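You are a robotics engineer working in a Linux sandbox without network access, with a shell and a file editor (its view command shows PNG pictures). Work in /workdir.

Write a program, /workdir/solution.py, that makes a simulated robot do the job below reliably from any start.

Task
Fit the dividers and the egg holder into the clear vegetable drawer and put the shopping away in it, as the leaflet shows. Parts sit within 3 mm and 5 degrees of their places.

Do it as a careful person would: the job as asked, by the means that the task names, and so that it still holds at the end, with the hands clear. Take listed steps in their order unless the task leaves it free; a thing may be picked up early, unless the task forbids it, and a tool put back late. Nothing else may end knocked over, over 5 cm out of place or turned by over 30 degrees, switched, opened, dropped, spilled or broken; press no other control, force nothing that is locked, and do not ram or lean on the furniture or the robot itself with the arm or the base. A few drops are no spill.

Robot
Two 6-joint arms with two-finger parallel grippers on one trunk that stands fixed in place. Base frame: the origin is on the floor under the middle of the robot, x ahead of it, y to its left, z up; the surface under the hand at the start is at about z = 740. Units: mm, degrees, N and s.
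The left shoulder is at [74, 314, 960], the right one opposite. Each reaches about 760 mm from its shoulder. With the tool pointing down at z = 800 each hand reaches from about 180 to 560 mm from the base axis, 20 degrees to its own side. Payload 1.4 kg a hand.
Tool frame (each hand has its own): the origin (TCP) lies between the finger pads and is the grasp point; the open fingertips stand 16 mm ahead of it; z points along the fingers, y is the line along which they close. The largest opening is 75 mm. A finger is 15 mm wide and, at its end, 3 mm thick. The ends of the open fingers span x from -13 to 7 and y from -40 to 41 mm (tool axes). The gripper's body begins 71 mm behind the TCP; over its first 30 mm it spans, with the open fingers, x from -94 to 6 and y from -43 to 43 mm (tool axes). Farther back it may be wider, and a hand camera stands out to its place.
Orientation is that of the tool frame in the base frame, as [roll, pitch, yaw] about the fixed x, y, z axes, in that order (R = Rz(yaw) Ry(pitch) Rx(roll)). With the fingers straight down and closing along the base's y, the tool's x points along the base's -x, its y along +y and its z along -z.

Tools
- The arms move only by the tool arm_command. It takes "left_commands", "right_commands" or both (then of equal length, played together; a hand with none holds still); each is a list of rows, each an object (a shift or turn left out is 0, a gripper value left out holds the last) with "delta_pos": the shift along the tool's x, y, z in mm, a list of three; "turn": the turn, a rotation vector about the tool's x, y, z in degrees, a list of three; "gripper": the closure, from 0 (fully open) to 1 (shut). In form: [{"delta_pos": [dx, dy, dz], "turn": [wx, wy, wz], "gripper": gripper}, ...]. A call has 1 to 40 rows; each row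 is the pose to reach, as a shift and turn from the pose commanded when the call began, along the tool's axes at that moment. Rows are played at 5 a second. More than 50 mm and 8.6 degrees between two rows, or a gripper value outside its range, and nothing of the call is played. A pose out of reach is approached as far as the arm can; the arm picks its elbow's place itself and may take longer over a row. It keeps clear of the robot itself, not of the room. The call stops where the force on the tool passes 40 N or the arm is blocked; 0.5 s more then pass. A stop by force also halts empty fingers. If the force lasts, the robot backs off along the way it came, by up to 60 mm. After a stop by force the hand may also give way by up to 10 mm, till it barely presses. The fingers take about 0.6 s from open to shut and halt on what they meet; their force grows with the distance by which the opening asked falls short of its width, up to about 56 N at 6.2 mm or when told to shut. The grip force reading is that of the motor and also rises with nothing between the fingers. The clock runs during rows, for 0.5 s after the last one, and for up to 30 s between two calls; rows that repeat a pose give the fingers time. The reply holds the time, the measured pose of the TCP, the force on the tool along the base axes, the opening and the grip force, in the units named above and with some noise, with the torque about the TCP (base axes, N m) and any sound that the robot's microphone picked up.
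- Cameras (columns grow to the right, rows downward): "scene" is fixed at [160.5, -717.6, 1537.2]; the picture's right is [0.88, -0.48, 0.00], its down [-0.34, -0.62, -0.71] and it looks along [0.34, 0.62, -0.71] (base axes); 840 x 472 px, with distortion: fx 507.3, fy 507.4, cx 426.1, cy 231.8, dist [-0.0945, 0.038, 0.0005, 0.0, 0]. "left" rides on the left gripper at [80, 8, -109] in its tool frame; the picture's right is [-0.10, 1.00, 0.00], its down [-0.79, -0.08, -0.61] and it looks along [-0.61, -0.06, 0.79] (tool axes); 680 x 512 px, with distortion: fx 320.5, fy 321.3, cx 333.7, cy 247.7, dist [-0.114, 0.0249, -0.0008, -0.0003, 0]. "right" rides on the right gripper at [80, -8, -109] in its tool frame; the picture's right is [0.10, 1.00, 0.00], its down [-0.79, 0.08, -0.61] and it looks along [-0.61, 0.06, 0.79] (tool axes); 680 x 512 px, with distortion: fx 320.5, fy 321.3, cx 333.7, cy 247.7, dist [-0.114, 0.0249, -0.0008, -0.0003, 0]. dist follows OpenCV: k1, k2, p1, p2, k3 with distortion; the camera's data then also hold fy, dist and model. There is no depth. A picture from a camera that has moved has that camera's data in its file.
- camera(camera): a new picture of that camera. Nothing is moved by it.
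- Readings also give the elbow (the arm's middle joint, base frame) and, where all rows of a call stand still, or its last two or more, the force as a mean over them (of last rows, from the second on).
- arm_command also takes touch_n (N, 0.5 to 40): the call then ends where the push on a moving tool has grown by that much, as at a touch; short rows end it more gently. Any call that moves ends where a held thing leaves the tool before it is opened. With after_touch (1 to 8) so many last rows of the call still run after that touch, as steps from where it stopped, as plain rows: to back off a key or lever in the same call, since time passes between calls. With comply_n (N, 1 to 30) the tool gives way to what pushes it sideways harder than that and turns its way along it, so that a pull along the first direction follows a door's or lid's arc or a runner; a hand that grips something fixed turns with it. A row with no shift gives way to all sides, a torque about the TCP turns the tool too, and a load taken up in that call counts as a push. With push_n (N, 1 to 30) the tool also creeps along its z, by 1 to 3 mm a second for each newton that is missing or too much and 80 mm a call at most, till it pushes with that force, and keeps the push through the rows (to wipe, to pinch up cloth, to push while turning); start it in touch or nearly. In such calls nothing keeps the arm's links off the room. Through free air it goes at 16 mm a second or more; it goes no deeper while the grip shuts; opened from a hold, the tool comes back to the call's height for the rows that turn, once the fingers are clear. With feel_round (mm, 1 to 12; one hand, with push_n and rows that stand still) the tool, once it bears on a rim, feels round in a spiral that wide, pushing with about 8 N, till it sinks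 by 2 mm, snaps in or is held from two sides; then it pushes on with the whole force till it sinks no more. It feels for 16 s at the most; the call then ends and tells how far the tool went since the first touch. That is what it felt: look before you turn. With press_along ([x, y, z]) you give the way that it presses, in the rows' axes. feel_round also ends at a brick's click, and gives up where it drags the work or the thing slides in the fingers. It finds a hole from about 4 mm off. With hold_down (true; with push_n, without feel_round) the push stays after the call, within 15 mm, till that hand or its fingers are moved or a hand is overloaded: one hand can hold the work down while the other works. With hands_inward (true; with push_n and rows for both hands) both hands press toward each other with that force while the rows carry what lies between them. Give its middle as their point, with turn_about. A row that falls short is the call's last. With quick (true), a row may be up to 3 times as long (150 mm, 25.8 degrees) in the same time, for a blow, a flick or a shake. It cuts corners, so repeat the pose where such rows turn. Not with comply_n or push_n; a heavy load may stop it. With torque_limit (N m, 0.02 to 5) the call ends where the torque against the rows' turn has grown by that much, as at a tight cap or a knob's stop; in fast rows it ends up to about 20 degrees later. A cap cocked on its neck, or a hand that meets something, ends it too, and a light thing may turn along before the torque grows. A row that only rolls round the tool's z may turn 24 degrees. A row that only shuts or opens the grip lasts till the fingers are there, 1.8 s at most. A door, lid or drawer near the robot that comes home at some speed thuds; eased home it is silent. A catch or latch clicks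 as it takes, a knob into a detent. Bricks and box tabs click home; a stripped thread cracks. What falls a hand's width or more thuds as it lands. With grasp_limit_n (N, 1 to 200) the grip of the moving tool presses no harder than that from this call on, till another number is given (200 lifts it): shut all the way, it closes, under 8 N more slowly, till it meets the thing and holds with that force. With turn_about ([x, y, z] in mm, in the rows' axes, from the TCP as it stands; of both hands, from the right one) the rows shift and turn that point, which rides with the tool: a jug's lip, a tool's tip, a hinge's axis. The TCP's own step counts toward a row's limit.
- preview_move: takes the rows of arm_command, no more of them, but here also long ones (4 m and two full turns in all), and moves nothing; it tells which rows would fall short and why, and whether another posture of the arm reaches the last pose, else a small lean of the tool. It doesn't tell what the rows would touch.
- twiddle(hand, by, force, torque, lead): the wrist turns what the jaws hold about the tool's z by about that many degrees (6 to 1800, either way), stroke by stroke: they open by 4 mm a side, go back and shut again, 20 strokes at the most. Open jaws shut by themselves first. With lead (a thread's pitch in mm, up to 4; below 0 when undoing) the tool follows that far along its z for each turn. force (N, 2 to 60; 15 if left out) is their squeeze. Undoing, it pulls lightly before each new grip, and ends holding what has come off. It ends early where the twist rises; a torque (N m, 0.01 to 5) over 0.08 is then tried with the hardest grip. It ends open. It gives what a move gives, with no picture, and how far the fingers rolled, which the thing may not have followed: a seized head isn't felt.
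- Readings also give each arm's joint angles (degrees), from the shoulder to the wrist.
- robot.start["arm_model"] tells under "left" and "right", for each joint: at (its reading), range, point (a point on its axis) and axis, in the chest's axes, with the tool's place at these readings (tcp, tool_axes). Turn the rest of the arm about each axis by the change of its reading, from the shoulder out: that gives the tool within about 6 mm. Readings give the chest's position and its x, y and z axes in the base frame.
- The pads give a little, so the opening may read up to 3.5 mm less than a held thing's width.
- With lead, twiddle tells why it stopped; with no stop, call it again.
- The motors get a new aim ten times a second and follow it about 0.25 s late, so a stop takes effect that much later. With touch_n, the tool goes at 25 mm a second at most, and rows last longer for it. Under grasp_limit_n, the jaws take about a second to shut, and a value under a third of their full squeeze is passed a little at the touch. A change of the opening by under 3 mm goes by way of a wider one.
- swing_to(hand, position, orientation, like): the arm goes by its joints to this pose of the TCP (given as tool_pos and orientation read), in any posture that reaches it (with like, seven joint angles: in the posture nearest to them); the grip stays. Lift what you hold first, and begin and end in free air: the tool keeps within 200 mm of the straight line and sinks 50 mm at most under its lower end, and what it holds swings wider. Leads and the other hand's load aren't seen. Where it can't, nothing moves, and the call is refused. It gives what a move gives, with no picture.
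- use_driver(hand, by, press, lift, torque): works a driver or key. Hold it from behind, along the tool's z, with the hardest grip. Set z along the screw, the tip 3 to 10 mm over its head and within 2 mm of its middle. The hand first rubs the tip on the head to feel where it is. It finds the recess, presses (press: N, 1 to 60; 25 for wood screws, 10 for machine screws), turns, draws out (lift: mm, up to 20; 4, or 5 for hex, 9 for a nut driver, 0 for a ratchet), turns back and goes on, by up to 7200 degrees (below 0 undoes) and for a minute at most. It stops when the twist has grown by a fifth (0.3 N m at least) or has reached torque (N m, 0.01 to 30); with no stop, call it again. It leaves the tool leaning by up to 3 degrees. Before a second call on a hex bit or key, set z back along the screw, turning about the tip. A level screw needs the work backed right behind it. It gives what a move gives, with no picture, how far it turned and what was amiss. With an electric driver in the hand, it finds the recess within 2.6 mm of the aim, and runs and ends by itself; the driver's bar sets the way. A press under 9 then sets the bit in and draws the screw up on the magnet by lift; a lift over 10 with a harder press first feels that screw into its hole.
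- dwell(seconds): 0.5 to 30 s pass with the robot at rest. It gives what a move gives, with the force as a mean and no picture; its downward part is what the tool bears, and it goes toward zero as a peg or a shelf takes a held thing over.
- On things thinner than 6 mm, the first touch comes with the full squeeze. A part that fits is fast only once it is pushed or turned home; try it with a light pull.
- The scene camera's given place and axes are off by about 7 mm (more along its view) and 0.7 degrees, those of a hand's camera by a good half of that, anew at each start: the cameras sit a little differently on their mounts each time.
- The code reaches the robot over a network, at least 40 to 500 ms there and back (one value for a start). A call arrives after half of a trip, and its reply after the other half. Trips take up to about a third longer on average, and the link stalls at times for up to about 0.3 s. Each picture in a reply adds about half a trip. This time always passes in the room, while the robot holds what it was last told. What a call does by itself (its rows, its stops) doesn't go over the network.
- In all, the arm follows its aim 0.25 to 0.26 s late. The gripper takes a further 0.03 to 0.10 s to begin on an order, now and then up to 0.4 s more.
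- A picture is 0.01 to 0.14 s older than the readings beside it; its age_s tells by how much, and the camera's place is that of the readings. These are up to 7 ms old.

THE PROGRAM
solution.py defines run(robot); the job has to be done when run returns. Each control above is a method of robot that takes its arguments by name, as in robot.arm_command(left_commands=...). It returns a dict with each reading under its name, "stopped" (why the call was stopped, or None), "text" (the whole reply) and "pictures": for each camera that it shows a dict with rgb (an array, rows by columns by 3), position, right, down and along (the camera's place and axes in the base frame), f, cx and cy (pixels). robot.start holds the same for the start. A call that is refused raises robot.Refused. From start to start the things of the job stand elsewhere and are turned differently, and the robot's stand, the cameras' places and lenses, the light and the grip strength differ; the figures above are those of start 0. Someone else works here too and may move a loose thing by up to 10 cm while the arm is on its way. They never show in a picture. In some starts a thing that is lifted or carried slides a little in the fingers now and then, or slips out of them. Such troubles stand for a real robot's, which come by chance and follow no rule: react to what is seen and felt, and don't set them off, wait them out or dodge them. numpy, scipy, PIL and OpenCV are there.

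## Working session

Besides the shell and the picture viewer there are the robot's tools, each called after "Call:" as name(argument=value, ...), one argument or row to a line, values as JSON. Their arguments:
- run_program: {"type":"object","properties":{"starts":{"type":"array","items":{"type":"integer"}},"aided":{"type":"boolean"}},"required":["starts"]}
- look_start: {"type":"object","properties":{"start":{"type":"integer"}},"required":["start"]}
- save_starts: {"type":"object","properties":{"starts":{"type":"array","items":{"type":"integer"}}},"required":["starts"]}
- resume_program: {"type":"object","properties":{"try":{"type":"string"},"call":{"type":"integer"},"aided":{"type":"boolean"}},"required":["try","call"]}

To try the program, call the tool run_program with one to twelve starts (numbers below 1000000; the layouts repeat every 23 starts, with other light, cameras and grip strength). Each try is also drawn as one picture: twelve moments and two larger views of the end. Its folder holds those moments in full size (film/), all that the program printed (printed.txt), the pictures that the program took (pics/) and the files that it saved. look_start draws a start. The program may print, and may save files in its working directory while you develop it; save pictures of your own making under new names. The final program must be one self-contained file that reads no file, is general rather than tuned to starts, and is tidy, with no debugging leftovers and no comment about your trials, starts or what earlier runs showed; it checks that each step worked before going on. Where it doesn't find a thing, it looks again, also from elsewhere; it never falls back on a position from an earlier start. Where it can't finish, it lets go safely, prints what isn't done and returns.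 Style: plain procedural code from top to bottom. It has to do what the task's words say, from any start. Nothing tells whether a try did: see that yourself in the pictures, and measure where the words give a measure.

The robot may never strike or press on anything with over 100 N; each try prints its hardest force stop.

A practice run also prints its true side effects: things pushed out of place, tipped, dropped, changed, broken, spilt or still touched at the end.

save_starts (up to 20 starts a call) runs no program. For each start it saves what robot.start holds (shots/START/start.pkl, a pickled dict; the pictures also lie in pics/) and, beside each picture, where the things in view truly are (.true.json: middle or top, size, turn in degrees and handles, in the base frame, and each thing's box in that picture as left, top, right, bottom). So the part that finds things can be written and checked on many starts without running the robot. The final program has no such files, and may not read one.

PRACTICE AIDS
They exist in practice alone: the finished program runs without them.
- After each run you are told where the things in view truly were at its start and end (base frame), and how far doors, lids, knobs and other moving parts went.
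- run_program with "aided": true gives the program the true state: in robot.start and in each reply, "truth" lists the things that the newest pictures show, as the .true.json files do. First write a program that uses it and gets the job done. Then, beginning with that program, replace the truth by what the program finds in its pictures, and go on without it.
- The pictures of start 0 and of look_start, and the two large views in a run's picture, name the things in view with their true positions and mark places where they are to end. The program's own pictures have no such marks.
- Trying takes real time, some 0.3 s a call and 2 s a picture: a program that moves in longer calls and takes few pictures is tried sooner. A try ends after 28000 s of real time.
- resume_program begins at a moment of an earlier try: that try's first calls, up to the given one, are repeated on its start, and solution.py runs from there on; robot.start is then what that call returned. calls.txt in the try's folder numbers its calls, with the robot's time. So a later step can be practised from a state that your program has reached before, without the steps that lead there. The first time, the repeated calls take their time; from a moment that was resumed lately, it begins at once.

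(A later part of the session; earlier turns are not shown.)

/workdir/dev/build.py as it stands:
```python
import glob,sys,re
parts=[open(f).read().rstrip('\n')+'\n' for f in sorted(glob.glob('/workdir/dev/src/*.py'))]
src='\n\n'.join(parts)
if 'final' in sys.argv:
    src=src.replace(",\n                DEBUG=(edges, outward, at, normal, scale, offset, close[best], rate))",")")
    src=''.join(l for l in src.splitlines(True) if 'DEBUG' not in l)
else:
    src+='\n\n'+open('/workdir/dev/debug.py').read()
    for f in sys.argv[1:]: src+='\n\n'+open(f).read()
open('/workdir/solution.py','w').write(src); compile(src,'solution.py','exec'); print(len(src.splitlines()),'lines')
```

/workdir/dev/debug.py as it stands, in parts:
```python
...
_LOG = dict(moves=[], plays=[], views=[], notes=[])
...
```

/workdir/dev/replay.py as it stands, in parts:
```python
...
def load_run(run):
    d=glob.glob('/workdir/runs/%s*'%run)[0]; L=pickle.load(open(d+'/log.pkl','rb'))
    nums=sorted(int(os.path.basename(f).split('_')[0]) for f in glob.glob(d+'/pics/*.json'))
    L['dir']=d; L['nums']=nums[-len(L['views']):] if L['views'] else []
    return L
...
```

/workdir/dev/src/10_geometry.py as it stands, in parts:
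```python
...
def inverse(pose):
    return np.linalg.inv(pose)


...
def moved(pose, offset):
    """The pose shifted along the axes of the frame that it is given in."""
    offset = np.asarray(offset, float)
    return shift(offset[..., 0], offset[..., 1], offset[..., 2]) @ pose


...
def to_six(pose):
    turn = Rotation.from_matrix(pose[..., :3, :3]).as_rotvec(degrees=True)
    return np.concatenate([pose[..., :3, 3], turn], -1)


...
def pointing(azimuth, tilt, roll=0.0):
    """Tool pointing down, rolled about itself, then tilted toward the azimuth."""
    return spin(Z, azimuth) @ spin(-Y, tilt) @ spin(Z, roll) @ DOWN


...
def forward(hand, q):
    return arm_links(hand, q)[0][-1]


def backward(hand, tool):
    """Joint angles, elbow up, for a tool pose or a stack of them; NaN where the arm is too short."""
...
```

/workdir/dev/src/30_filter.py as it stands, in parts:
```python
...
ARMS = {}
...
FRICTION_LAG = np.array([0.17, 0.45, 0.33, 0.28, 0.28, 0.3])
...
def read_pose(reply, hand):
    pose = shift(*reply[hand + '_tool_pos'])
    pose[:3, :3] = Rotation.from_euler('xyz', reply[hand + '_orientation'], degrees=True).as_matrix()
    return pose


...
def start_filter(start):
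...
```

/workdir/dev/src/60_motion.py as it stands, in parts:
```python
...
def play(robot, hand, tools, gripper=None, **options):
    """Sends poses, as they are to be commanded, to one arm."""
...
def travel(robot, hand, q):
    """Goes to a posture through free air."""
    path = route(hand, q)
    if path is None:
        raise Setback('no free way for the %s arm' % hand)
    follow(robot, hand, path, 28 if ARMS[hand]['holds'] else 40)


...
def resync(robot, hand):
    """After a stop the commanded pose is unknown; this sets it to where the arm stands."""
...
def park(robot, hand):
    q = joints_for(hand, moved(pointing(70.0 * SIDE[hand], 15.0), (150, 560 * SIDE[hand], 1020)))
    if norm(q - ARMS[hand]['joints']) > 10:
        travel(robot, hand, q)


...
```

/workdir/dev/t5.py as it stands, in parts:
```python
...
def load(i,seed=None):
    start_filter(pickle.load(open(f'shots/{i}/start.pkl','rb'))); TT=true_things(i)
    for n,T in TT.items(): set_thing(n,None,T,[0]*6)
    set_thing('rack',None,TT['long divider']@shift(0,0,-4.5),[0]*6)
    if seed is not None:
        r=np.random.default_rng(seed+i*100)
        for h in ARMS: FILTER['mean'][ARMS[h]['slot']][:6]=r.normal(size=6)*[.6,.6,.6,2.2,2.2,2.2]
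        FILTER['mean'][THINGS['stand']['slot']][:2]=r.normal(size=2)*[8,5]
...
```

View /workdir/view/a.png

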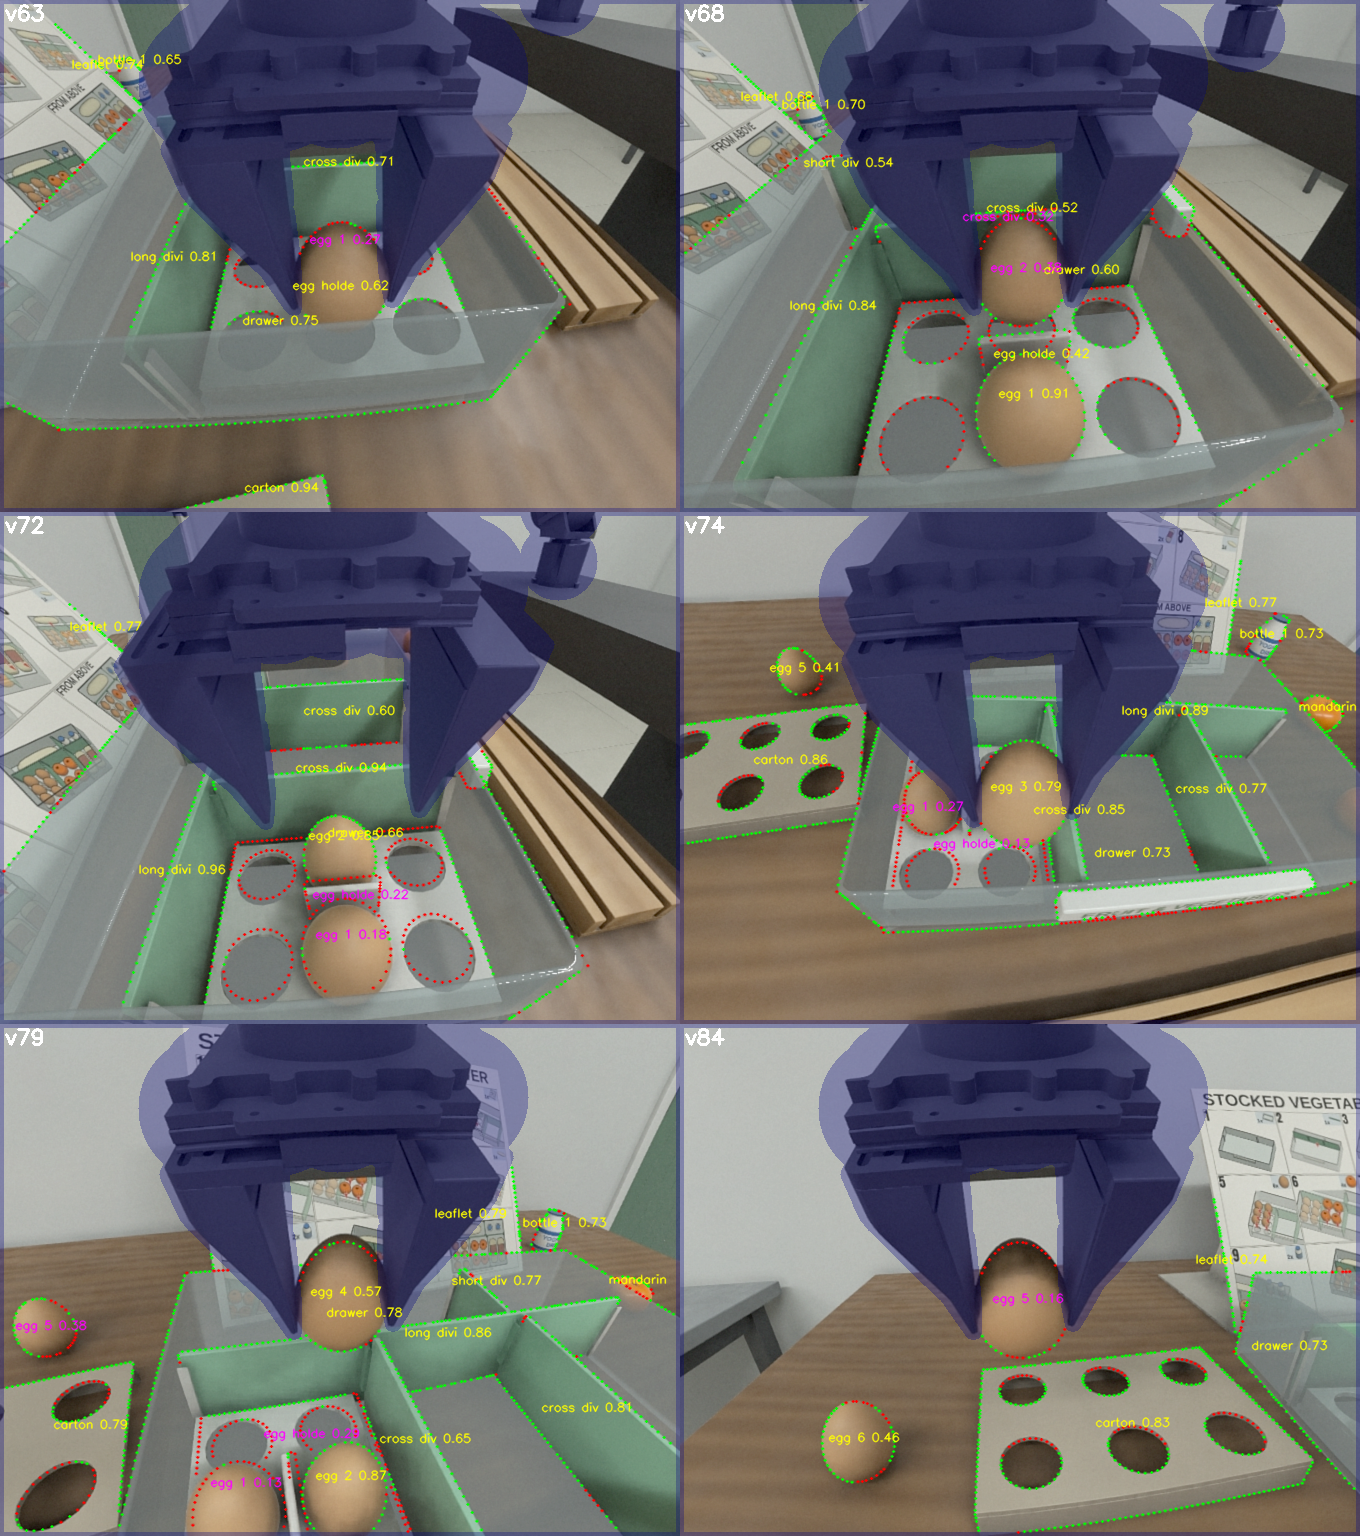

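```bash
cd /workdir && cat dev/t6.py; cat > dev/t8.py <<'EOF'
exec(open('/workdir/dev/replay.py').read())
L=load_run(sys.argv[1])
last={}
a,b=int(sys.argv[2]),int(sys.argv[3])
for m in L['moves']:
    h=m['hand']; p=L['plays'][m['play']-1]; qr=backward(h,read_pose(p['reply'],h))
    if h in last and a<=m['play']<=b and h==sys.argv[4]:
        l=last[h]
        print(m['play'],h[0],'want',np.round(m['path'][-1]-l['q'],2),'dAim',np.round(m['aim']-l['aim'],2),'dq',np.round(qr-l['qr'],2),'lag',np.round(m['aim']-qr,2),'droop',np.round(m['droop'],2))
    last[h]=dict(m,qr=qr)
EOF
python3 dev/t8.py 014 21 100 right
```

```text
exec(open('/workdir/dev/lib.py').read())
for r in sys.argv[1:]:
  L=pickle.load(open(f'/workdir/runs/{r}/log.pkl','rb'))
  for m in L['moves']:
    h=m['hand']; F=forward(h,m['q']); G=forward(h,m['path'][-1]); P=forward(h,m['aim']-(FRICTION_LAG+BACKLASH)*m['way'])
    print(h[0],m['q'].round(0),'err',(F-G)[:3,3].round(1),'vs ff',(F-P)[:3,3].round(1),to_six(F@inverse(P))[3:],(m['q']-backward(h,P)))
21 r want [-44.23 -38.21  44.23  -3.94  -5.82 -18.69] dAim [-44.39 -39.5   45.62  -4.89  -6.34 -19.28] dq [-44.35 -38.53  44.57  -4.32  -5.94 -19.02] lag [-0.11 -0.21  0.05  0.08 -0.28 -0.05] droop [0. 0. 0. 0. 0. 0.]
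23 r want [106.11   4.19  27.13 -38.31 -25.25 -45.55] dAim [106.55   4.91  27.44 -38.68 -25.24 -45.84] dq [106.25   4.24  27.63 -38.71 -25.08 -45.43] lag [ 0.19  0.45 -0.15  0.11 -0.44 -0.46] droop [0. 0. 0. 0. 0. 0.]
25 r want [ 0.09  4.01  4.92 -9.09 -0.14 -0.09] dAim [ 0.07  4.01  5.44 -9.49  0.74  0.77] dq [ 0.13  4.41  5.07 -9.23  0.2  -0.  ] lag [ 0.14  0.05  0.22 -0.16  0.1   0.31] droop [0. 0. 0. 0. 0. 0.]
26 r want [ 0.13  3.63  2.84 -7.12 -0.29  0.13] dAim [-0.35  4.07  2.95 -7.25 -0.78 -0.58] dq [-0.12  3.94  2.87 -7.17 -0.38 -0.2 ] lag [-0.1   0.18  0.31 -0.24 -0.3  -0.07] droop [0. 0. 0. 0. 0. 0.]
27 r want [ 0.11 -0.29 -0.02  0.04 -0.01  0.27] dAim [ 0.61 -1.15 -0.01  0.61 -0.01  0.86] dq [ 0.36 -0.75  0.26  0.06 -0.04  0.57] lag [ 0.14 -0.22  0.03  0.31 -0.27  0.22] droop [ 0.07 -0.17 -0.01  0.02 -0.01  0.16]
28 r want [-0.11  0.43 -0.31  0.    0.03 -0.26] dAim [-0.61  1.22 -0.91  0.    0.74 -0.86] dq [-0.56  0.68 -0.43  0.1   0.1  -0.71] lag [ 0.1   0.32 -0.45  0.21  0.37  0.07] droop [ 0.    0.07 -0.2   0.03  0.01  0.01]
29 r want [ 0.46  3.48  2.14 -5.84  0.12  0.46] dAim [ 0.81  3.56  2.82 -6.38  0.09  0.97] dq [ 0.68  3.66  2.02 -5.7   0.16  0.66] lag [ 0.23  0.22  0.36 -0.48  0.3   0.38] droop [ 0.24 -0.06 -0.15 -0.04  0.06  0.25]
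32 r want [ -0.38 -11.86 -10.47  22.27  -0.12  -0.36] dAim [ -0.74 -12.65 -11.38  23.01  -0.8   -0.9 ] dq [ -0.44 -11.94 -10.34  22.5   -0.06  -0.38] lag [-0.07 -0.49 -0.68  0.03 -0.44 -0.14] droop [ 0.24 -0.06 -0.15 -0.04  0.06  0.25]
33 r want [-11.8   50.94 -75.29  27.66  -3.04  -9.63] dAim [-11.18  51.9  -75.09  27.3   -2.1   -8.88] dq [-11.46  51.28 -75.02  27.26  -2.72  -9.07] lag [ 0.21  0.13 -0.74  0.08  0.19  0.05] droop [ 0.24 -0.06 -0.15 -0.04  0.06  0.25]
36 r want [-0.06  1.34 -2.66  2.03 -0.62 -0.31] dAim [-0.4   1.63 -2.4   2.2  -1.16 -0.47] dq [-0.08  1.23 -1.87  1.66 -0.25 -0.29] lag [-0.1   0.54 -1.27  0.63 -0.73 -0.13] droop [ 0.24 -0.06 -0.15 -0.04  0.06  0.25]
37 r want [-0.14  0.14 -0.79  0.39 -0.51 -0.05] dAim [-0.08  0.09 -0.24  0.23 -0.24 -0.03] dq [-0.18  0.24 -0.42  0.33 -0.57  0.03] lag [-0.01  0.38 -1.09  0.53 -0.39 -0.19] droop [ 0.16  0.03 -0.39  0.2  -0.18  0.22]
38 r want [ 0.1  -0.11 -0.37  0.06  0.07 -0.09] dAim [ 0.6  -1.04 -0.22  0.03  0.76 -0.05] dq [ 0.37  0.28 -1.11  0.86  0.34 -0.38] lag [ 0.22 -0.95 -0.2  -0.3   0.03  0.14] droop [ 0.22 -0.03 -0.61  0.23 -0.14  0.16]
39 r want [-0.32 -0.81  1.39 -1.11  0.03  0.12] dAim [-0.79 -0.58  1.6  -1.11  0.1   0.68] dq [-0.45 -0.87  1.68 -1.19  0.11  0.56] lag [-0.12 -0.66 -0.28 -0.21  0.02  0.26] droop [ 0.12 -0.27 -0.37 -0.01 -0.25  0.37]
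40 r want [-0.04  0.06 -0.29  0.08 -0.08 -0.42] dAim [-0.03  1.02 -0.89  0.63 -0.77 -0.94] dq [-0.09  0.15 -0.41  0.23 -0.34 -0.39] lag [-0.06  0.2  -0.76  0.19 -0.4  -0.29] droop [ 0.09 -0.24 -0.55  0.04 -0.3   0.13]
41 r want [ 0.09 -0.03  0.12 -0.13  0.18 -0.12] dAim [ 0.59 -1.    0.79 -0.66  0.83 -0.08] dq [ 0.29 -0.27  0.48 -0.37  0.46 -0.27] lag [ 0.25 -0.52 -0.45 -0.09 -0.03 -0.1 ] droop [ 0.15 -0.26 -0.48 -0.04 -0.19  0.06]
42 r want [-0.09  0.08  3.5  -3.56 -0.22  0.17] dAim [-0.6   0.99  3.64 -3.65 -0.86  0.8 ] dq [-0.32  0.14  4.14 -4.09 -0.59  0.57] lag [-0.04  0.32 -0.95  0.34 -0.29  0.13] droop [ 0.1  -0.15 -0.69  0.1  -0.31  0.16]
43 r want [ 0.11  0.01 -0.65  0.55  0.3  -0.36] dAim [ 0.6   0.   -0.96  0.82  0.9  -0.92] dq [ 0.38  0.54 -1.34  1.17  0.62 -0.37] lag [ 0.19 -0.22 -0.58 -0.   -0.01 -0.42] droop [ 0.17 -0.14 -0.93  0.34 -0.13 -0.05]
44 r want [-0.15 -0.58  0.69 -0.63 -0.24 -0.07] dAim [-0.63 -1.22  0.96 -0.82 -0.86 -0.04] dq [-0.33 -0.67  0.69 -0.64 -0.36 -0.4 ] lag [-0.11 -0.77 -0.31 -0.18 -0.51 -0.07] droop [ 0.08 -0.38 -0.69  0.1  -0.27 -0.09]
45 r want [-0.14 -0.19  0.49 -0.36 -0.01  0.25] dAim [-0.14 -0.22  0.49 -0.36 -0.03  0.8 ] dq [ 0.01  0.06 -0.11  0.15  0.07  0.38] lag [-0.26 -1.04  0.3  -0.68 -0.61  0.35] droop [ 0.09 -0.34 -0.69  0.1  -0.25  0.13]
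46 r want [-0.18 -0.25  0.66 -0.51 -0.08 -0.07] dAim [-0.11 -0.15  0.24 -0.24 -0.05 -0.74] dq [-0.2  -0.27  0.45 -0.33 -0.15 -0.34] lag [-0.17 -0.91  0.09 -0.59 -0.51 -0.05] droop [-0.02 -0.49 -0.45 -0.14 -0.3   0.08]
47 r want [ 0.02  0.03  0.19 -0.17  0.07  0.21] dAim [ 0.01  0.02  0.11 -0.1   0.76  0.82] dq [-0.08 -0.33  0.69 -0.73  0.11  0.52] lag [-0.08 -0.56 -0.49  0.03  0.15  0.25] droop [-0.01 -0.48 -0.34 -0.24 -0.25  0.21]
48 r want [ 0.16  0.39 -0.55  0.52  0.07 -0.26] dAim [ 0.64  1.22 -0.97  0.78  0.03 -0.85] dq [ 0.45  0.75 -1.11  0.95  0.37 -0.33] lag [ 0.12 -0.09 -0.34 -0.14 -0.18 -0.27] droop [ 0.08 -0.26 -0.58  0.   -0.2   0.05]
49 r want [-0.17 -0.33  0.57 -0.44 -0.4  -0.01] dAim [-0.64 -1.18  0.96 -0.82 -0.96 -0.01] dq [-0.37 -0.23  0.44 -0.31 -0.67 -0.26] lag [-0.15 -1.05  0.17 -0.65 -0.47 -0.02] droop [-0.02 -0.46 -0.34 -0.24 -0.44  0.04]
50 r want [ 0.05 -0.14  0.17 -0.13  0.25  0.29] dAim [ 0.57 -0.08  0.1  -0.08  0.87  0.87] dq [ 0.22 -0.54  0.49 -0.39  0.27  0.48] lag [ 0.2  -0.59 -0.21 -0.33  0.13  0.37] droop [ 0.01 -0.54 -0.24 -0.32 -0.29  0.21]
51 r want [ 0.06  0.51 -0.46  0.32  0.18 -0.08] dAim [ 0.05  1.32 -1.04  0.79  0.14 -0.73] dq [ 0.14  0.95 -1.17  0.92  0.43 -0.3 ] lag [ 0.1  -0.21 -0.08 -0.46 -0.16 -0.05] droop [ 0.02 -0.3  -0.45 -0.16 -0.23  0.13]
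52 r want [-0.13 -0.42  0.72 -0.6  -0.33  0.16] dAim [-0.61 -1.22  0.96 -0.82 -0.92  0.8 ] dq [-0.32 -0.42  0.93 -0.89 -0.49  0.51] lag [-0.19 -1.02 -0.05 -0.38 -0.58  0.24] droop [-0.06 -0.54 -0.21 -0.4  -0.43  0.22]
53 r want [ 0.04 -0.03 -0.2   0.3   0.12 -0.3 ] dAim [ 0.56 -0.02 -0.84  0.76  0.79 -0.88] dq [ 0.25 -0.32 -0.68  0.65  0.32 -0.54] lag [ 0.11 -0.71 -0.21 -0.27 -0.11 -0.1 ] droop [-0.04 -0.56 -0.33 -0.22 -0.35  0.05]
54 r want [ 0.01  1.02  5.21 -5.82 -0.15  0.24] dAim [ 0.03  1.88  5.7  -6.26 -0.81  0.86] dq [ 0.09  1.08  5.63 -6.59 -0.42  0.53] lag [ 0.06  0.09 -0.14  0.05 -0.5   0.24] droop [-0.07 -0.38 -0.09 -0.43 -0.44  0.16]
55 r want [-0.11 -0.01 -0.42  0.78  0.22 -0.23] dAim [-0.6  -0.01 -0.96  0.82  0.85 -0.84] dq [-0.33  0.28 -0.61  0.73  0.49 -0.22] lag [-0.22 -0.19 -0.49  0.14 -0.13 -0.38] droop [-0.13 -0.39 -0.33 -0.19 -0.31  0.02]
56 r want [ 0.09 -0.31  0.18  0.05 -0.22 -0.11] dAim [ 0.59 -1.17  0.83  0.03 -0.85 -0.06] dq [ 0.22 -0.44  0.29  0.02 -0.17 -0.26] lag [ 0.15 -0.92  0.04  0.15 -0.81 -0.19] droop [-0.08 -0.57 -0.23 -0.16 -0.44 -0.04]
57 r want [ 0.07  2.76  5.23 -7.91 -0.1   0.14] dAim [ 0.05  3.7   5.26 -8.5  -0.07  0.07] dq [ 0.15  2.52  5.7  -8.4  -0.01  0.13] lag [ 0.05  0.26 -0.4   0.06 -0.87 -0.25] droop [-0.05 -0.51 -0.28 -0.14 -0.49  0.06]
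59 r want [-0.05 -2.47 -5.73  8.33  0.05 -0.06] dAim [ 0.08 -3.76 -5.94  8.41  0.86 -0.06] dq [ 0.   -3.16 -5.6   7.91 -0.13 -0.42] lag [ 0.13 -0.34 -0.74  0.56  0.13  0.11] droop [-0.05 -0.51 -0.28 -0.14 -0.49  0.06]
60 r want [ 0.   -0.02 -0.06  0.09  0.   -0.  ] dAim [ 0.01 -0.65  0.07 -0.34 -0.3  -0.42] dq [ 0.03 -0.31 -1.02  0.51 -0.04 -0.23] lag [ 0.11 -0.68  0.35 -0.29 -0.13 -0.07] droop [-0.05 -0.51 -0.28 -0.14 -0.49  0.06]
63 r want [ 19.71 -55.78  73.06 -18.78   9.16  17.29] dAim [ 19.75 -56.07  72.77 -18.92   9.19  17.78] dq [ 19.67 -56.46  72.8  -18.95   9.04  17.65] lag [ 0.19 -0.29  0.32 -0.26  0.03  0.06] droop [-0.05 -0.51 -0.28 -0.14 -0.49  0.06]
65 r want [ 0.16  4.55  5.42 -8.89  0.2  -0.25] dAim [ 0.09  4.84  5.16 -9.05  0.03 -0.61] dq [ 0.31  4.06  5.6  -9.35  0.11 -0.27] lag [-0.02  0.49 -0.12  0.04 -0.06 -0.27] droop [-0.05 -0.51 -0.28 -0.14 -0.49  0.06]
66 r want [-0.02  4.71  3.06 -7.01 -0.05 -0.23] dAim [-0.31  4.16  3.28 -7.48 -0.83 -0.2 ] dq [-0.16  4.12  3.19 -7.1  -0.39 -0.29] lag [-0.17  0.53 -0.03 -0.35 -0.49 -0.18] droop [-0.05 -0.51 -0.28 -0.14 -0.49  0.06]
67 r want [ 0.05  0.6  -0.11  0.08  0.29  0.07] dAim [ 0.57  0.24 -0.79  0.63  0.89  0.74] dq [ 0.17  0.5  -0.23 -0.03  0.04  0.24] lag [ 0.23  0.27 -0.59  0.31  0.36  0.32] droop [-0.02 -0.27 -0.35 -0.1  -0.32  0.11]
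68 r want [ 0.08  0.08  0.09  0.13  0.41 -0.09] dAim [ 0.04  0.05  0.77  0.08  0.24 -0.75] dq [ 0.12  0.22  0.2   0.13  0.32 -0.51] lag [ 0.16  0.1  -0.02  0.26  0.29  0.08] droop [ 0.03 -0.22 -0.3  -0.02 -0.08  0.05]
69 r want [-0.01  3.73  2.11 -6.1   0.13  0.45] dAim [ 0.01  3.79  2.15 -6.68  0.09  0.99] dq [ 0.01  3.52  2.34 -6.65 -0.04  0.88] lag [ 0.16  0.38 -0.21  0.23  0.42  0.19] droop [-0.   -0.32 -0.34 -0.02 -0.03  0.29]
72 r want [ -0.27 -10.95  -9.89  21.49   0.12  -0.63] dAim [ -0.79 -12.17 -10.37  21.52  -0.77  -0.92] dq [ -0.56 -11.55 -10.06  21.48  -0.18  -0.63] lag [-0.07 -0.25 -0.52  0.27 -0.17 -0.1 ] droop [-0.   -0.32 -0.34 -0.02 -0.03  0.29]
74 r want [-20.5   53.72 -77.85  21.53  29.57  67.16] dAim [-20.66  54.16 -78.    20.94  29.4   67.21] dq [-20.65  53.53 -78.01  21.08  29.48  67.34] lag [-0.08  0.38 -0.52  0.13 -0.25 -0.23] droop [-0.   -0.32 -0.34 -0.02 -0.03  0.29]
77 r want [-0.41  3.26 -5.12  4.49 -1.25 -0.3 ] dAim [-0.56  3.01 -5.28  4.62 -1.32 -0.1 ] dq [-0.53  2.82 -4.94  4.26 -1.5  -0.41] lag [-0.1   0.58 -0.85  0.5  -0.08  0.08] droop [-0.   -0.32 -0.34 -0.02 -0.03  0.29]
78 r want [ 0.11  0.45 -0.18  0.24  0.29  0.15] dAim [ 0.61  0.24 -0.11  0.14  0.89  0.79] dq [ 0.29  0.76 -0.58  0.38  0.71  0.73] lag [ 0.21  0.06 -0.38  0.26  0.1   0.14] droop [ 0.06 -0.08 -0.45  0.12  0.15  0.38]
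79 r want [-0.02 -0.35  0.4  -0.14 -0.38 -0.56] dAim [-0.01 -1.19  0.96 -0.67 -0.95 -0.94] dq [ 0.1  -0.69  0.86 -0.5  -0.72 -0.69] lag [ 0.11 -0.43 -0.28  0.1  -0.12 -0.11] droop [ 0.05 -0.28 -0.21  0.04 -0.08  0.14]
80 r want [-0.1  -0.09  0.48 -0.64  0.47  0.07] dAim [-0.58 -0.21  0.69 -0.78  1.08  0.73] dq [-0.36 -0.23  0.36 -0.33  0.54  0.34] lag [-0.11 -0.41  0.05 -0.36  0.42  0.29] droop [-0.04 -0.1  -0.45  0.25  0.09  0.19]
81 r want [ 0.13  0.14  0.15 -0.33  0.05 -0.21] dAim [ 0.62  1.07  0.09 -0.19  0.03 -0.82] dq [ 0.34  0.18  0.37 -0.58  0.34 -0.25] lag [ 0.16  0.48 -0.22  0.03  0.11 -0.29] droop [ 0.04 -0.01 -0.36  0.05  0.12  0.07]
82 r want [-0.05  0.04 -0.24  0.26 -0.35 -0.06] dAim [-0.57  0.03 -0.87  0.74 -0.93 -0.03] dq [-0.33 -0.01 -0.04  0.11 -0.54 -0.09] lag [-0.08  0.51 -1.05  0.66 -0.28 -0.24] droop [ 0.01  0.01 -0.51  0.21 -0.09  0.03]
83 r want [ 0.23 -0.72  4.75 -4.52  0.39  0.08] dAim [ 0.72 -1.72  5.56 -5.17  1.07  0.77] dq [ 0.44 -0.68  4.09 -3.97  0.54  0.54] lag [ 0.19 -0.53  0.42 -0.54  0.25 -0.01] droop [ 0.09  0.04 -0.64  0.31 -0.03  0.06]
84 r want [-0.07 -0.12  0.72 -0.57  0.   -0.41] dAim [-0.58 -0.07  0.24 -0.24  0.   -0.94] dq [-0.29 -0.26  1.19 -0.86  0.26 -0.7 ] lag [-0.1  -0.34 -0.54  0.08 -0.   -0.24] droop [ 0.05 -0.03 -0.4   0.07 -0.03 -0.18]
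85 r want [ 0.07  0.15 -0.53  0.3  -0.33  0.25] dAim [ 0.58  1.07 -0.96  0.76 -0.92  0.85] dq [ 0.3   0.36 -0.97  0.72 -0.6   0.49] lag [ 0.18  0.37 -0.53  0.12 -0.32  0.12] droop [ 0.09  0.06 -0.64  0.25 -0.23 -0.03]
86 r want [-0.   -0.72  1.62 -1.47  0.32 -0.19] dAim [ 0.03 -1.64  2.14 -1.87  0.97 -0.82] dq [ 0.1  -0.74  1.72 -1.53  0.42 -0.49] lag [ 0.11 -0.53 -0.11 -0.22  0.22 -0.21] droop [ 0.04 -0.03 -0.4   0.01 -0.12 -0.14]
87 r want [-0.14 -0.06 -0.08  0.05  0.04  0.25] dAim [-0.62 -0.03 -0.77  0.61  0.02  0.85] dq [-0.48 -0.33 -0.1   0.03  0.14  0.19] lag [-0.03 -0.23 -0.78  0.37  0.11  0.45] droop [-0.04 -0.06 -0.44  0.04 -0.09  0.01]
88 r want [ 0.26  0.3  -0.    0.04 -0.13  0.14] dAim [ 0.7   1.16 -0.    0.03 -0.8   0.09] dq [ 0.43  0.24 -0.21  0.02 -0.49  0.41] lag [ 0.24  0.69 -0.57  0.37 -0.2   0.13] droop [ 0.11  0.12 -0.44  0.07 -0.17  0.09]
89 r want [-0.02 -0.11  0.69 -0.36  0.35 -0.28] dAim [ 0.   -1.14  1.33 -0.95  0.96 -0.86] dq [ 0.08 -0.21  1.14 -0.76  0.45 -0.62] lag [ 0.16 -0.24 -0.38  0.18  0.3  -0.11] droop [ 0.08  0.19 -0.32  0.08 -0.01 -0.08]
90 r want [-0.1   0.03 -0.45  0.4   0.03  0.31] dAim [-0.6   1.   -0.96  0.82  0.02  0.89] dq [-0.34  0.35 -0.7   0.69  0.05  0.49] lag [-0.1   0.41 -0.64  0.31  0.27  0.29] droop [ 0.02  0.21 -0.56  0.32  0.01  0.1 ]
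91 r want [ 0.09 -0.26  0.25 -0.29 -0.03 -0.11] dAim [ 0.59 -1.14  0.87 -0.75 -0.02 -0.77] dq [ 0.31 -0.07  0.12 -0.35  0.28 -0.24] lag [ 0.18 -0.66  0.11 -0.1  -0.03 -0.24] droop [ 0.07  0.06 -0.41  0.15 -0.    0.03]
92 r want [ 0.03  0.16  5.58 -6.12 -0.17  0.09] dAim [ 0.06  1.25  5.51 -6.14 -0.73  0.07] dq [-0.01  0.23  5.37 -5.66 -0.35 -0.28] lag [ 0.24  0.35  0.25 -0.58 -0.42  0.11] droop [ 0.03 -0.1  -0.3   0.17 -0.24  0.06]
93 r want [ 0.04 -0.    0.22 -0.47  0.11  0.42] dAim [ 0.02 -0.    0.13 -0.24  0.78  0.94] dq [ 0.16  0.13  1.24 -1.18  0.45  0.62] lag [ 0.1   0.22 -0.86  0.36 -0.08  0.43] droop [ 0.06 -0.1  -0.17 -0.07 -0.18  0.3 ]
94 r want [-0.16 -0.14 -1.08  0.73 -0.29 -0.17] dAim [-0.63 -1.07 -0.96  0.82 -0.9  -0.8 ] dq [-0.54 -0.17 -1.44  1.4  -0.64 -0.16] lag [ 0.01 -0.67 -0.38 -0.22 -0.34 -0.21] droop [-0.04 -0.19 -0.41  0.17 -0.35  0.2 ]
95 r want [ 0.3   0.02  0.12 -0.32  0.31  0.01] dAim [ 0.71  0.03  0.7  -0.45  0.91  0.05] dq [ 0.47 -0.29  0.41 -0.48  0.62 -0.12] lag [ 0.25 -0.35 -0.1  -0.19 -0.05 -0.04] droop [ 0.16 -0.21 -0.2  -0.07 -0.18  0.14]
96 r want [-0.08  0.32 -0.27  0.16 -0.24  0.17] dAim [-0.58  1.17 -0.88  0.67 -0.87  0.8 ] dq [-0.34  0.49 -0.73  0.69 -0.39  0.44] lag [ 0.    0.33 -0.25 -0.21 -0.52  0.32] droop [ 0.11 -0.02 -0.36  0.03 -0.32  0.24]
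97 r want [ 0.16 -0.11  0.44 -0.54  0.08 -0.22] dAim [ 0.64 -1.05  0.96 -0.82  0.77 -0.83] dq [ 0.42 -0.27  1.21 -1.15  0.42 -0.31] lag [ 0.22 -0.45 -0.5   0.12 -0.18 -0.2 ] droop [ 0.21 -0.09 -0.12 -0.21 -0.28  0.11]
98 r want [-0.19  3.38  3.6  -6.65 -0.59  0.09] dAim [-0.13  4.33  4.14 -7.04 -1.18  0.08] dq [-0.05  3.3   3.75 -6.28 -0.52 -0.04] lag [ 0.15  0.58 -0.12 -0.64 -0.84 -0.07] droop [ 0.12 -0.03 -0.36  0.03 -0.47  0.12]
100 r want [-0.04 -2.71 -5.38  8.11 -0.03 -0.04] dAim [ 0.12 -3.86 -5.96  9.07  0.07 -0.19] dq [ 0.16 -3.45 -4.36  7.11 -0.45 -0.18] lag [ 0.1   0.17 -1.73  1.32 -0.32 -0.09] droop [ 0.12 -0.03 -0.36  0.03 -0.47  0.12]
```

```bash
cd /workdir && cat > dev/t8.py <<'EOF'
exec(open('/workdir/dev/replay.py').read())
L=load_run(sys.argv[1])
a,b=int(sys.argv[2]),int(sys.argv[3]); h=sys.argv[4]
aim=None
for k,p in enumerate(L['plays'],1):
    if p['hand']==h: aim=p['tools'][-1]
    if a<=k<=b:
        r=p['reply']; T=read_pose(r,h); j=np.array(r[h+'_joint angles'])[[0,1,3,4,5,6]]
        print(k,p['hand'][0],len(p['tools']),'g' if p['gripper'] is not None else ' ','t%.1f'%r['time_s'],'aim',aim[:3,3].round(1),'err',(T-aim)[:3,3].round(1),to_six(T@inverse(aim))[3:].round(1),'j',j,'lag',(backward(h,aim)-j).round(1),'F',r[h+'_ft_force'])
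EOF
python3 dev/t8.py 014 29 62 right; python3 - <<'EOF'
import pickle
L=pickle.load(open('/workdir/runs/014_start3/log.pkl','rb'))
print(L['plays'][44]['reply']['text'])
EOF
```

```text
29 r 7   t106.2 aim [294.6 -77.5 806.6] err [1.6 0.4 2.3] [ 0.3 -0.1  0.2] j [ 36.1  12.9 135.4   9.1  65.3 -46. ] lag [ 0.3  0.2  0.3 -0.5  0.3  0.4] F [1.0, 0.2, 0.5]
30 r 2 g t107.4 aim [294.6 -77.5 806.6] err [ 1.9 -0.2  1.5] [ 0.4 -0.4  0.1] j [ 36.   12.9 135.7   8.5  65.3 -46. ] lag [0.4 0.2 0.  0.1 0.3 0.4] F [-1.2, 0.3, 0.7]
31 r 2 g t108.4 aim [294.6 -77.5 806.6] err [ 1.8 -0.   1.6] [ 0.4 -0.4  0.1] j [ 36.1  12.9 135.7   8.5  65.3 -46. ] lag [0.3 0.2 0.  0.1 0.3 0.4] F [-0.3, 0.2, 0.4]
32 r 11   t111.3 aim [299.5 -76.8 903.1] err [-2.9 -3.1 -6.4] [-1.   0.8 -0.2] j [ 35.7   0.9 125.1  31.6  65.2 -46.4] lag [-0.1 -0.5 -0.7  0.1 -0.4 -0.1] F [-0.5, 1.1, -1.6]
33 r 16   t115.2 aim [530.4 -37.7 897.7] err [-1.5 -2.3 -2.6] [-0.1  0.5 -0.1] j [ 24.3  52.2  50.   58.9  62.5 -55.4] lag [ 0.1  0.1 -0.7  0.1  0.2  0. ] F [-2.3, -0.8, -2.1]
34 l 16   t119.2 aim [530.4 -37.7 897.7] err [-1.4 -2.3 -2.6] [-0.1  0.5 -0.1] j [ 24.3  52.2  49.9  58.9  62.5 -55.4] lag [ 0.1  0.1 -0.6  0.1  0.2  0. ] F [-1.9, -0.2, -2.3]
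35 l 10   t121.8 aim [530.4 -37.7 897.7] err [-1.5 -2.1 -2.6] [-0.1  0.5 -0.1] j [ 24.3  52.3  49.9  58.9  62.5 -55.4] lag [ 0.1  0.  -0.6  0.1  0.2  0. ] F [-1.2, -1.0, -1.2]
36 r 4   t123.8 aim [529.6 -38.7 894.6] err [-1.2 -1.7 -1.9] [-0.7 -0.1 -0.2] j [ 24.2  53.5  48.1  60.6  62.3 -55.8] lag [-0.1  0.5 -1.2  0.6 -0.7 -0. ] F [-2.5, -1.1, -2.1]
37 r 4   t125.3 aim [529.5 -38.8 895.1] err [-1.1 -1.6 -2.2] [-0.4  0.1 -0.3] j [ 24.   53.8  47.6  61.   61.7 -55.7] lag [-0.   0.2 -1.   0.4 -0.4 -0.2] F [-0.9, 0.5, -1.3]
38 r 4   t126.7 aim [529.5 -35.1 905. ] err [-1.6 -3.  -9.8] [-0.6  1.3 -0.1] j [ 24.4  53.9  46.7  61.6  62.1 -56. ] lag [ 0.2 -0.9 -0.3 -0.2 -0.   0.1] F [0.2, 0.3, -1.1]
39 r 4   t128.4 aim [531.9 -42.3 902.7] err [-2.8 -0.  -7.6] [-0.5  0.9  0.3] j [ 23.9  53.1  48.2  60.6  62.2 -55.5] lag [-0.1 -0.7 -0.2 -0.3 -0.   0.3] F [3.0, 0.4, -0.4]
40 r 4   t129.9 aim [531.5 -40.7 898.3] err [-1.7 -1.3 -2.3] [-0.5  0.3 -0.3] j [ 23.8  53.2  47.8  60.9  61.8 -55.9] lag [-0.1  0.2 -0.7  0.  -0.4 -0.3] F [-1.4, 0.1, -1.4]
41 r 4   t131.3 aim [530.6 -37.6 903.1] err [-1.3 -3.2 -7.2] [-0.5  1.  -0.3] j [ 24.1  53.   48.3  60.4  62.3 -56.1] lag [ 0.2 -0.6 -0.4 -0.1 -0.1 -0.2] F [-0.1, -0.1, -1.0]
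42 r 5   t133.2 aim [530.8 -40.7 878.9] err [-1.6 -1.3 -2.1] [-0.4  0.1  0.1] j [ 23.8  53.2  52.2  56.5  61.7 -55.6] lag [-0.1  0.2 -0.6  0.1 -0.3  0.1] F [0.9, 0.6, -1.1]
43 r 4   t134.7 aim [530.6 -37.8 882.5] err [-1.9 -2.7 -5. ] [-0.3  0.9 -0.5] j [ 24.2  53.7  51.   57.5  62.3 -56. ] lag [ 0.1 -0.3 -0.4 -0.  -0.  -0.4] F [-1.3, -0.7, -1.0]
44 r 4   t136.1 aim [533.2 -40.5 889.8] err [-2.6 -1.5 -9.1] [-0.9  1.  -0.1] j [ 23.8  53.   51.9  56.8  62.  -56.3] lag [-0.1 -0.8 -0.3 -0.2 -0.6 -0.1] F [1.7, 0.8, -0.9]
45 r 4   t137.8 aim [532.9 -41.6 889.5] err [-2.7 -0.6 -8.9] [-1.1  0.9  0.4] j [ 23.8  53.   51.9  56.8  62.  -55.9] lag [-0.2 -1.   0.1 -0.5 -0.6  0.3] F [0.5, -0.3, -1.1]
46 r 4   t139.2 aim [534.1 -42.4 889.8] err [-3.1 -1.1 -8.7] [-1.   1.1 -0. ] j [ 23.6  52.8  52.2  56.7  61.8 -56.4] lag [-0.1 -1.   0.1 -0.7 -0.4  0. ] F [-1.7, -0.1, -0.6]
47 r 4   t140.7 aim [534.4 -44.1 888.6] err [-2.8 -0.1 -7.6] [-0.3  0.9  0.3] j [ 23.6  52.4  52.9  55.9  62.  -55.8] lag [-0.1 -0.5 -0.5  0.   0.1  0.3] F [0.8, 1.8, -0.7]
48 r 4   t142.4 aim [531.5 -39.3 881.9] err [-1.4 -2.3 -2.9] [-0.4  0.6 -0.4] j [ 24.   53.2  51.8  56.9  62.3 -56.1] lag [ 0.1 -0.1 -0.4 -0.2 -0.2 -0.3] F [-7.3, -3.1, -3.4]
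49 r 4   t143.8 aim [533.9 -41.9 889. ] err [-3.1 -1.2 -9.5] [-1.   1.2 -0. ] j [ 23.6  52.9  52.2  56.5  61.7 -56.4] lag [-0.1 -1.   0.2 -0.6 -0.5 -0. ] F [2.3, 2.2, -1.7]
50 r 4   t145.2 aim [531.9 -39.3 888.5] err [-1.8 -2.5 -6.6] [-0.4  0.9  0.2] j [ 23.9  52.5  52.5  56.3  61.9 -55.9] lag [ 0.1 -0.7  0.  -0.5  0.2  0.4] F [-1.2, -1.1, -0.9]
51 r 4   t146.9 aim [531.8 -39.5 881.3] err [-1.7 -2.3 -2.9] [-0.4  0.7 -0.2] j [ 24.   53.4  51.5  57.1  62.3 -56.2] lag [ 0.1 -0.3 -0.  -0.5 -0.1 -0.1] F [-2.8, -0.7, -1.8]
52 r 4   t148.4 aim [533.5 -41.9 888.6] err [ -2.7  -1.1 -10.2] [-1.1  1.   0.2] j [ 23.7  52.9  52.5  56.2  61.9 -55.7] lag [-0.2 -1.  -0.1 -0.4 -0.6  0.2] F [-0.5, 0.8, -3.2]
53 r 4   t149.8 aim [533.1 -39.1 892. ] err [-2.  -2.4 -7.9] [-0.6  1.1 -0.2] j [ 23.9  52.7  51.7  56.9  62.2 -56.2] lag [ 0.1 -0.8 -0.1 -0.3 -0.1 -0.1] F [2.7, 0.6, -0.4]
54 r 7   t152.1 aim [529.2 -37.6 851.2] err [ 0.9 -1.9 -0.3] [-0.4 -0.3 -0. ] j [ 24.   53.7  57.5  50.2  61.7 -55.7] lag [ 0.1  0.1 -0.2  0.1 -0.4  0.2] F [1.1, 0.2, 0.5]
55 r 4   t153.6 aim [534.7 -44.4 854.9] err [-2.9  0.7 -4.3] [-0.3  0.6 -0.1] j [ 23.6  53.9  56.8  51.   62.2 -56. ] lag [-0.1 -0.1 -0.5  0.1 -0.1 -0.3] F [-2.0, -0.2, -1.2]
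56 r 4   t155.0 aim [529.3 -38.1 861.6] err [ 0.9 -3.6 -8.5] [-1.   0.5 -0.6] j [ 23.9  53.5  57.2  50.9  62.1 -56.1] lag [ 0.2 -0.9 -0.1  0.2 -0.8 -0.3] F [7.4, 2.5, 0.1]
57 r 11   t158.2 aim [529.7 -37.1 808.6] err [ 0.2 -3.1 -0.3] [-0.8 -0.1 -0.5] j [ 24.1  56.1  62.7  42.7  62.1 -56.1] lag [ 0.   0.2 -0.3 -0.1 -0.9 -0.2] F [0.9, -0.3, -0.5]
58 r 2 g t159.4 aim [529.7 -37.1 808.6] err [ 0.2 -1.1  0.6] [-0.2 -0.  -0.2] j [ 24.1  56.1  62.6  42.6  61.4 -56.1] lag [ 0.   0.2 -0.2  0.  -0.2 -0.2] F [-1.8, -1.7, 0.0]
59 r 8   t161.7 aim [533.  -37.5 865.3] err [-1.  -1.5 -6.4] [-0.1  0.5  0. ] j [ 24.1  52.9  57.2  50.5  61.9 -56.4] lag [ 0.1 -0.3 -0.7  0.6  0.2  0. ] F [0.1, 0.3, -0.9]
60 r 4   t163.4 aim [534.7 -35.9 871.4] err [-0.  -1.5 -4.7] [-0.4  0.6 -0.2] j [ 24.1  52.6  56.1  51.1  61.8 -56.8] lag [ 0.1 -0.7  0.4 -0.4 -0.   0. ] F [-1.4, -0.8, -0.5]
61 l 16   t167.3 aim [534.7 -35.9 871.4] err [ 0.1 -1.4 -4.4] [-0.3  0.6 -0.2] j [ 24.1  52.6  56.1  51.1  61.8 -56.8] lag [ 0.1 -0.7  0.4 -0.4 -0.   0. ] F [1.0, 0.2, 0.0]
62 l 11   t170.2 aim [534.7 -35.9 871.4] err [ 0.1 -1.4 -4.3] [-0.3  0.6 -0.2] j [ 24.1  52.6  56.1  51.1  61.8 -56.8] lag [ 0.1 -0.7  0.4 -0.4 -0.   0. ] F [0.3, 0.5, 0.1]
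time_s: 137.8
left_tool_pos: [438.8, 49.8, 985.2]
left_orientation: [178.8, 41.1, 125.5]
left_ft_force: [-0.9, 1.0, -0.2]
left_torque: [-0.01, 0.03, 0.06]
left_grip_width: 75.0
left_grasp_force: 0.1
left_joint angles: [29.8, 14.2, 0.0, 93.9, 33.2, 75.2, -19.0]
left_elbow: [132.9, 258.0, 1215.9]
right_tool_pos: [530.2, -42.2, 880.6]
right_orientation: [-179.3, 33.0, -95.4]
right_ft_force: [0.5, -0.3, -1.1]
right_torque: [-0.01, 0.0, 0.02]
right_grip_width: 3.6
right_grasp_force: 56.0
right_joint angles: [23.8, 53.0, 0.0, 51.9, 56.8, 62.0, -55.9]
right_elbow: [271.1, -207.1, 1118.9]
right joints allow a turn about the tool's z of: [180.0, -60.0]
chest position: [-0.0, 0.0, 960.1]
chest axes: [[1.0, 0.0, 0.0], [0.0, 1.0, 0.0], [0.0, 0.0, 1.0]]
```

```bash
cd /workdir && cat > dev/x_fric.py <<'EOF'
def run(robot):
    start_filter(robot.start)
    for hand in ARMS:
        resync(robot, hand)
    park(robot, 'left')
    hand = 'right'; rng = np.random.default_rng(1); out = []
    for P in [moved(pointing(20., 10., 60.), (330, -100, 900)), moved(pointing(25., 20., -20.), (470, -60, 900)), moved(pointing(30., 32., 50.), (540, -40, 900))]:
        q0 = backward(hand, P)
        travel(robot, hand, q0)
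        for n in (1, 5, 12):
            for k in range(24):
                a = backward(hand, ARMS[hand]['aim'])
                b = q0 + rng.uniform(-1, 1, 6) * (1.6 * FRICTION_LAG + 0.3)
                s = np.linspace(0, 1, n + 1)[1:]; s = 1 - (1 - s) ** 1.5
                play(robot, hand, forward(hand, a + np.r_[s, 1][:, None] * (b - a)))
                r = _LOG['plays'][-1]['reply']
                out.append((q0, n, b, backward(hand, read_pose(r, hand)), r[hand + '_joint angles']))
    _pickle.dump(out, open('fric.pkl', 'wb'))
EOF
python3 dev/build.py dev/x_fric.py
```

```text
1866 lines
```

Call:
run_program(
  starts=[3],
  aided=true,
)

```text
start 3: the program ran to its end; ended at 458 s after 223 calls; force stops 0; side effects: none; picture: runs/015_start3/film.png
truly, at the start (base frame, mm): vegetable drawer middle [483.0, -40.0, 782.0], turned -96.0 degrees; long divider middle [302.0, -85.0, 780.0], turned -93.0 degrees; cross divider middle [267.0, 52.0, 780.0], turned -93.0 degrees; cross divider middle [253.0, -218.0, 780.0], turned -93.0 degrees; short divider middle [260.0, -83.0, 780.0], turned -93.0 degrees; egg holder middle [391.0, 335.0, 765.0], turned 0.0 degrees; brown egg middle [512.0, 215.0, 779.0], turned -86.0 degrees; brown egg middle [516.0, 455.0, 768.0], turned -122.0 degrees; brown egg middle [601.0, 429.0, 768.0], turned -114.0 degrees; brown egg middle [664.0, 268.0, 768.0], turned -64.0 degrees; brown egg middle [574.0, 285.0, 779.0], turned -86.0 degrees; brown egg middle [569.0, 351.0, 779.0], turned -86.0 degrees; mandarin middle [477.0, -460.0, 760.0], turned 173.0 degrees; mandarin middle [562.0, -384.0, 760.0], turned -30.0 degrees; mandarin middle [414.0, -310.0, 760.0], turned -156.0 degrees; mandarin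 middle [258.0, -350.0, 760.0], turned 106.0 degrees
truly, at the end (base frame, mm): vegetable drawer middle [483.0, -40.0, 782.0], turned -96.0 degrees; long divider middle [302.0, -85.0, 780.0], turned -93.0 degrees; cross divider middle [267.0, 52.0, 780.0], turned -93.0 degrees; cross divider middle [253.0, -218.0, 780.0], turned -93.0 degrees; short divider middle [260.0, -83.0, 780.0], turned -93.0 degrees; egg holder middle [391.0, 335.0, 765.0], turned 0.0 degrees; brown egg middle [512.0, 215.0, 779.0], turned -86.0 degrees; brown egg middle [516.0, 455.0, 768.0], turned -122.0 degrees; brown egg middle [601.0, 429.0, 768.0], turned -114.0 degrees; brown egg middle [664.0, 268.0, 768.0], turned -64.0 degrees; brown egg middle [574.0, 285.0, 779.0], turned -86.0 degrees; brown egg middle [569.0, 351.0, 779.0], turned -86.0 degrees; mandarin middle [477.0, -460.0, 760.0], turned 173.0 degrees; mandarin middle [562.0, -384.0, 760.0], turned -30.0 degrees; mandarin middle [414.0, -310.0, 760.0], turned -156.0 degrees; mandarin middle [258.0, -350.0, 760.0], turned 106.0 degrees
```

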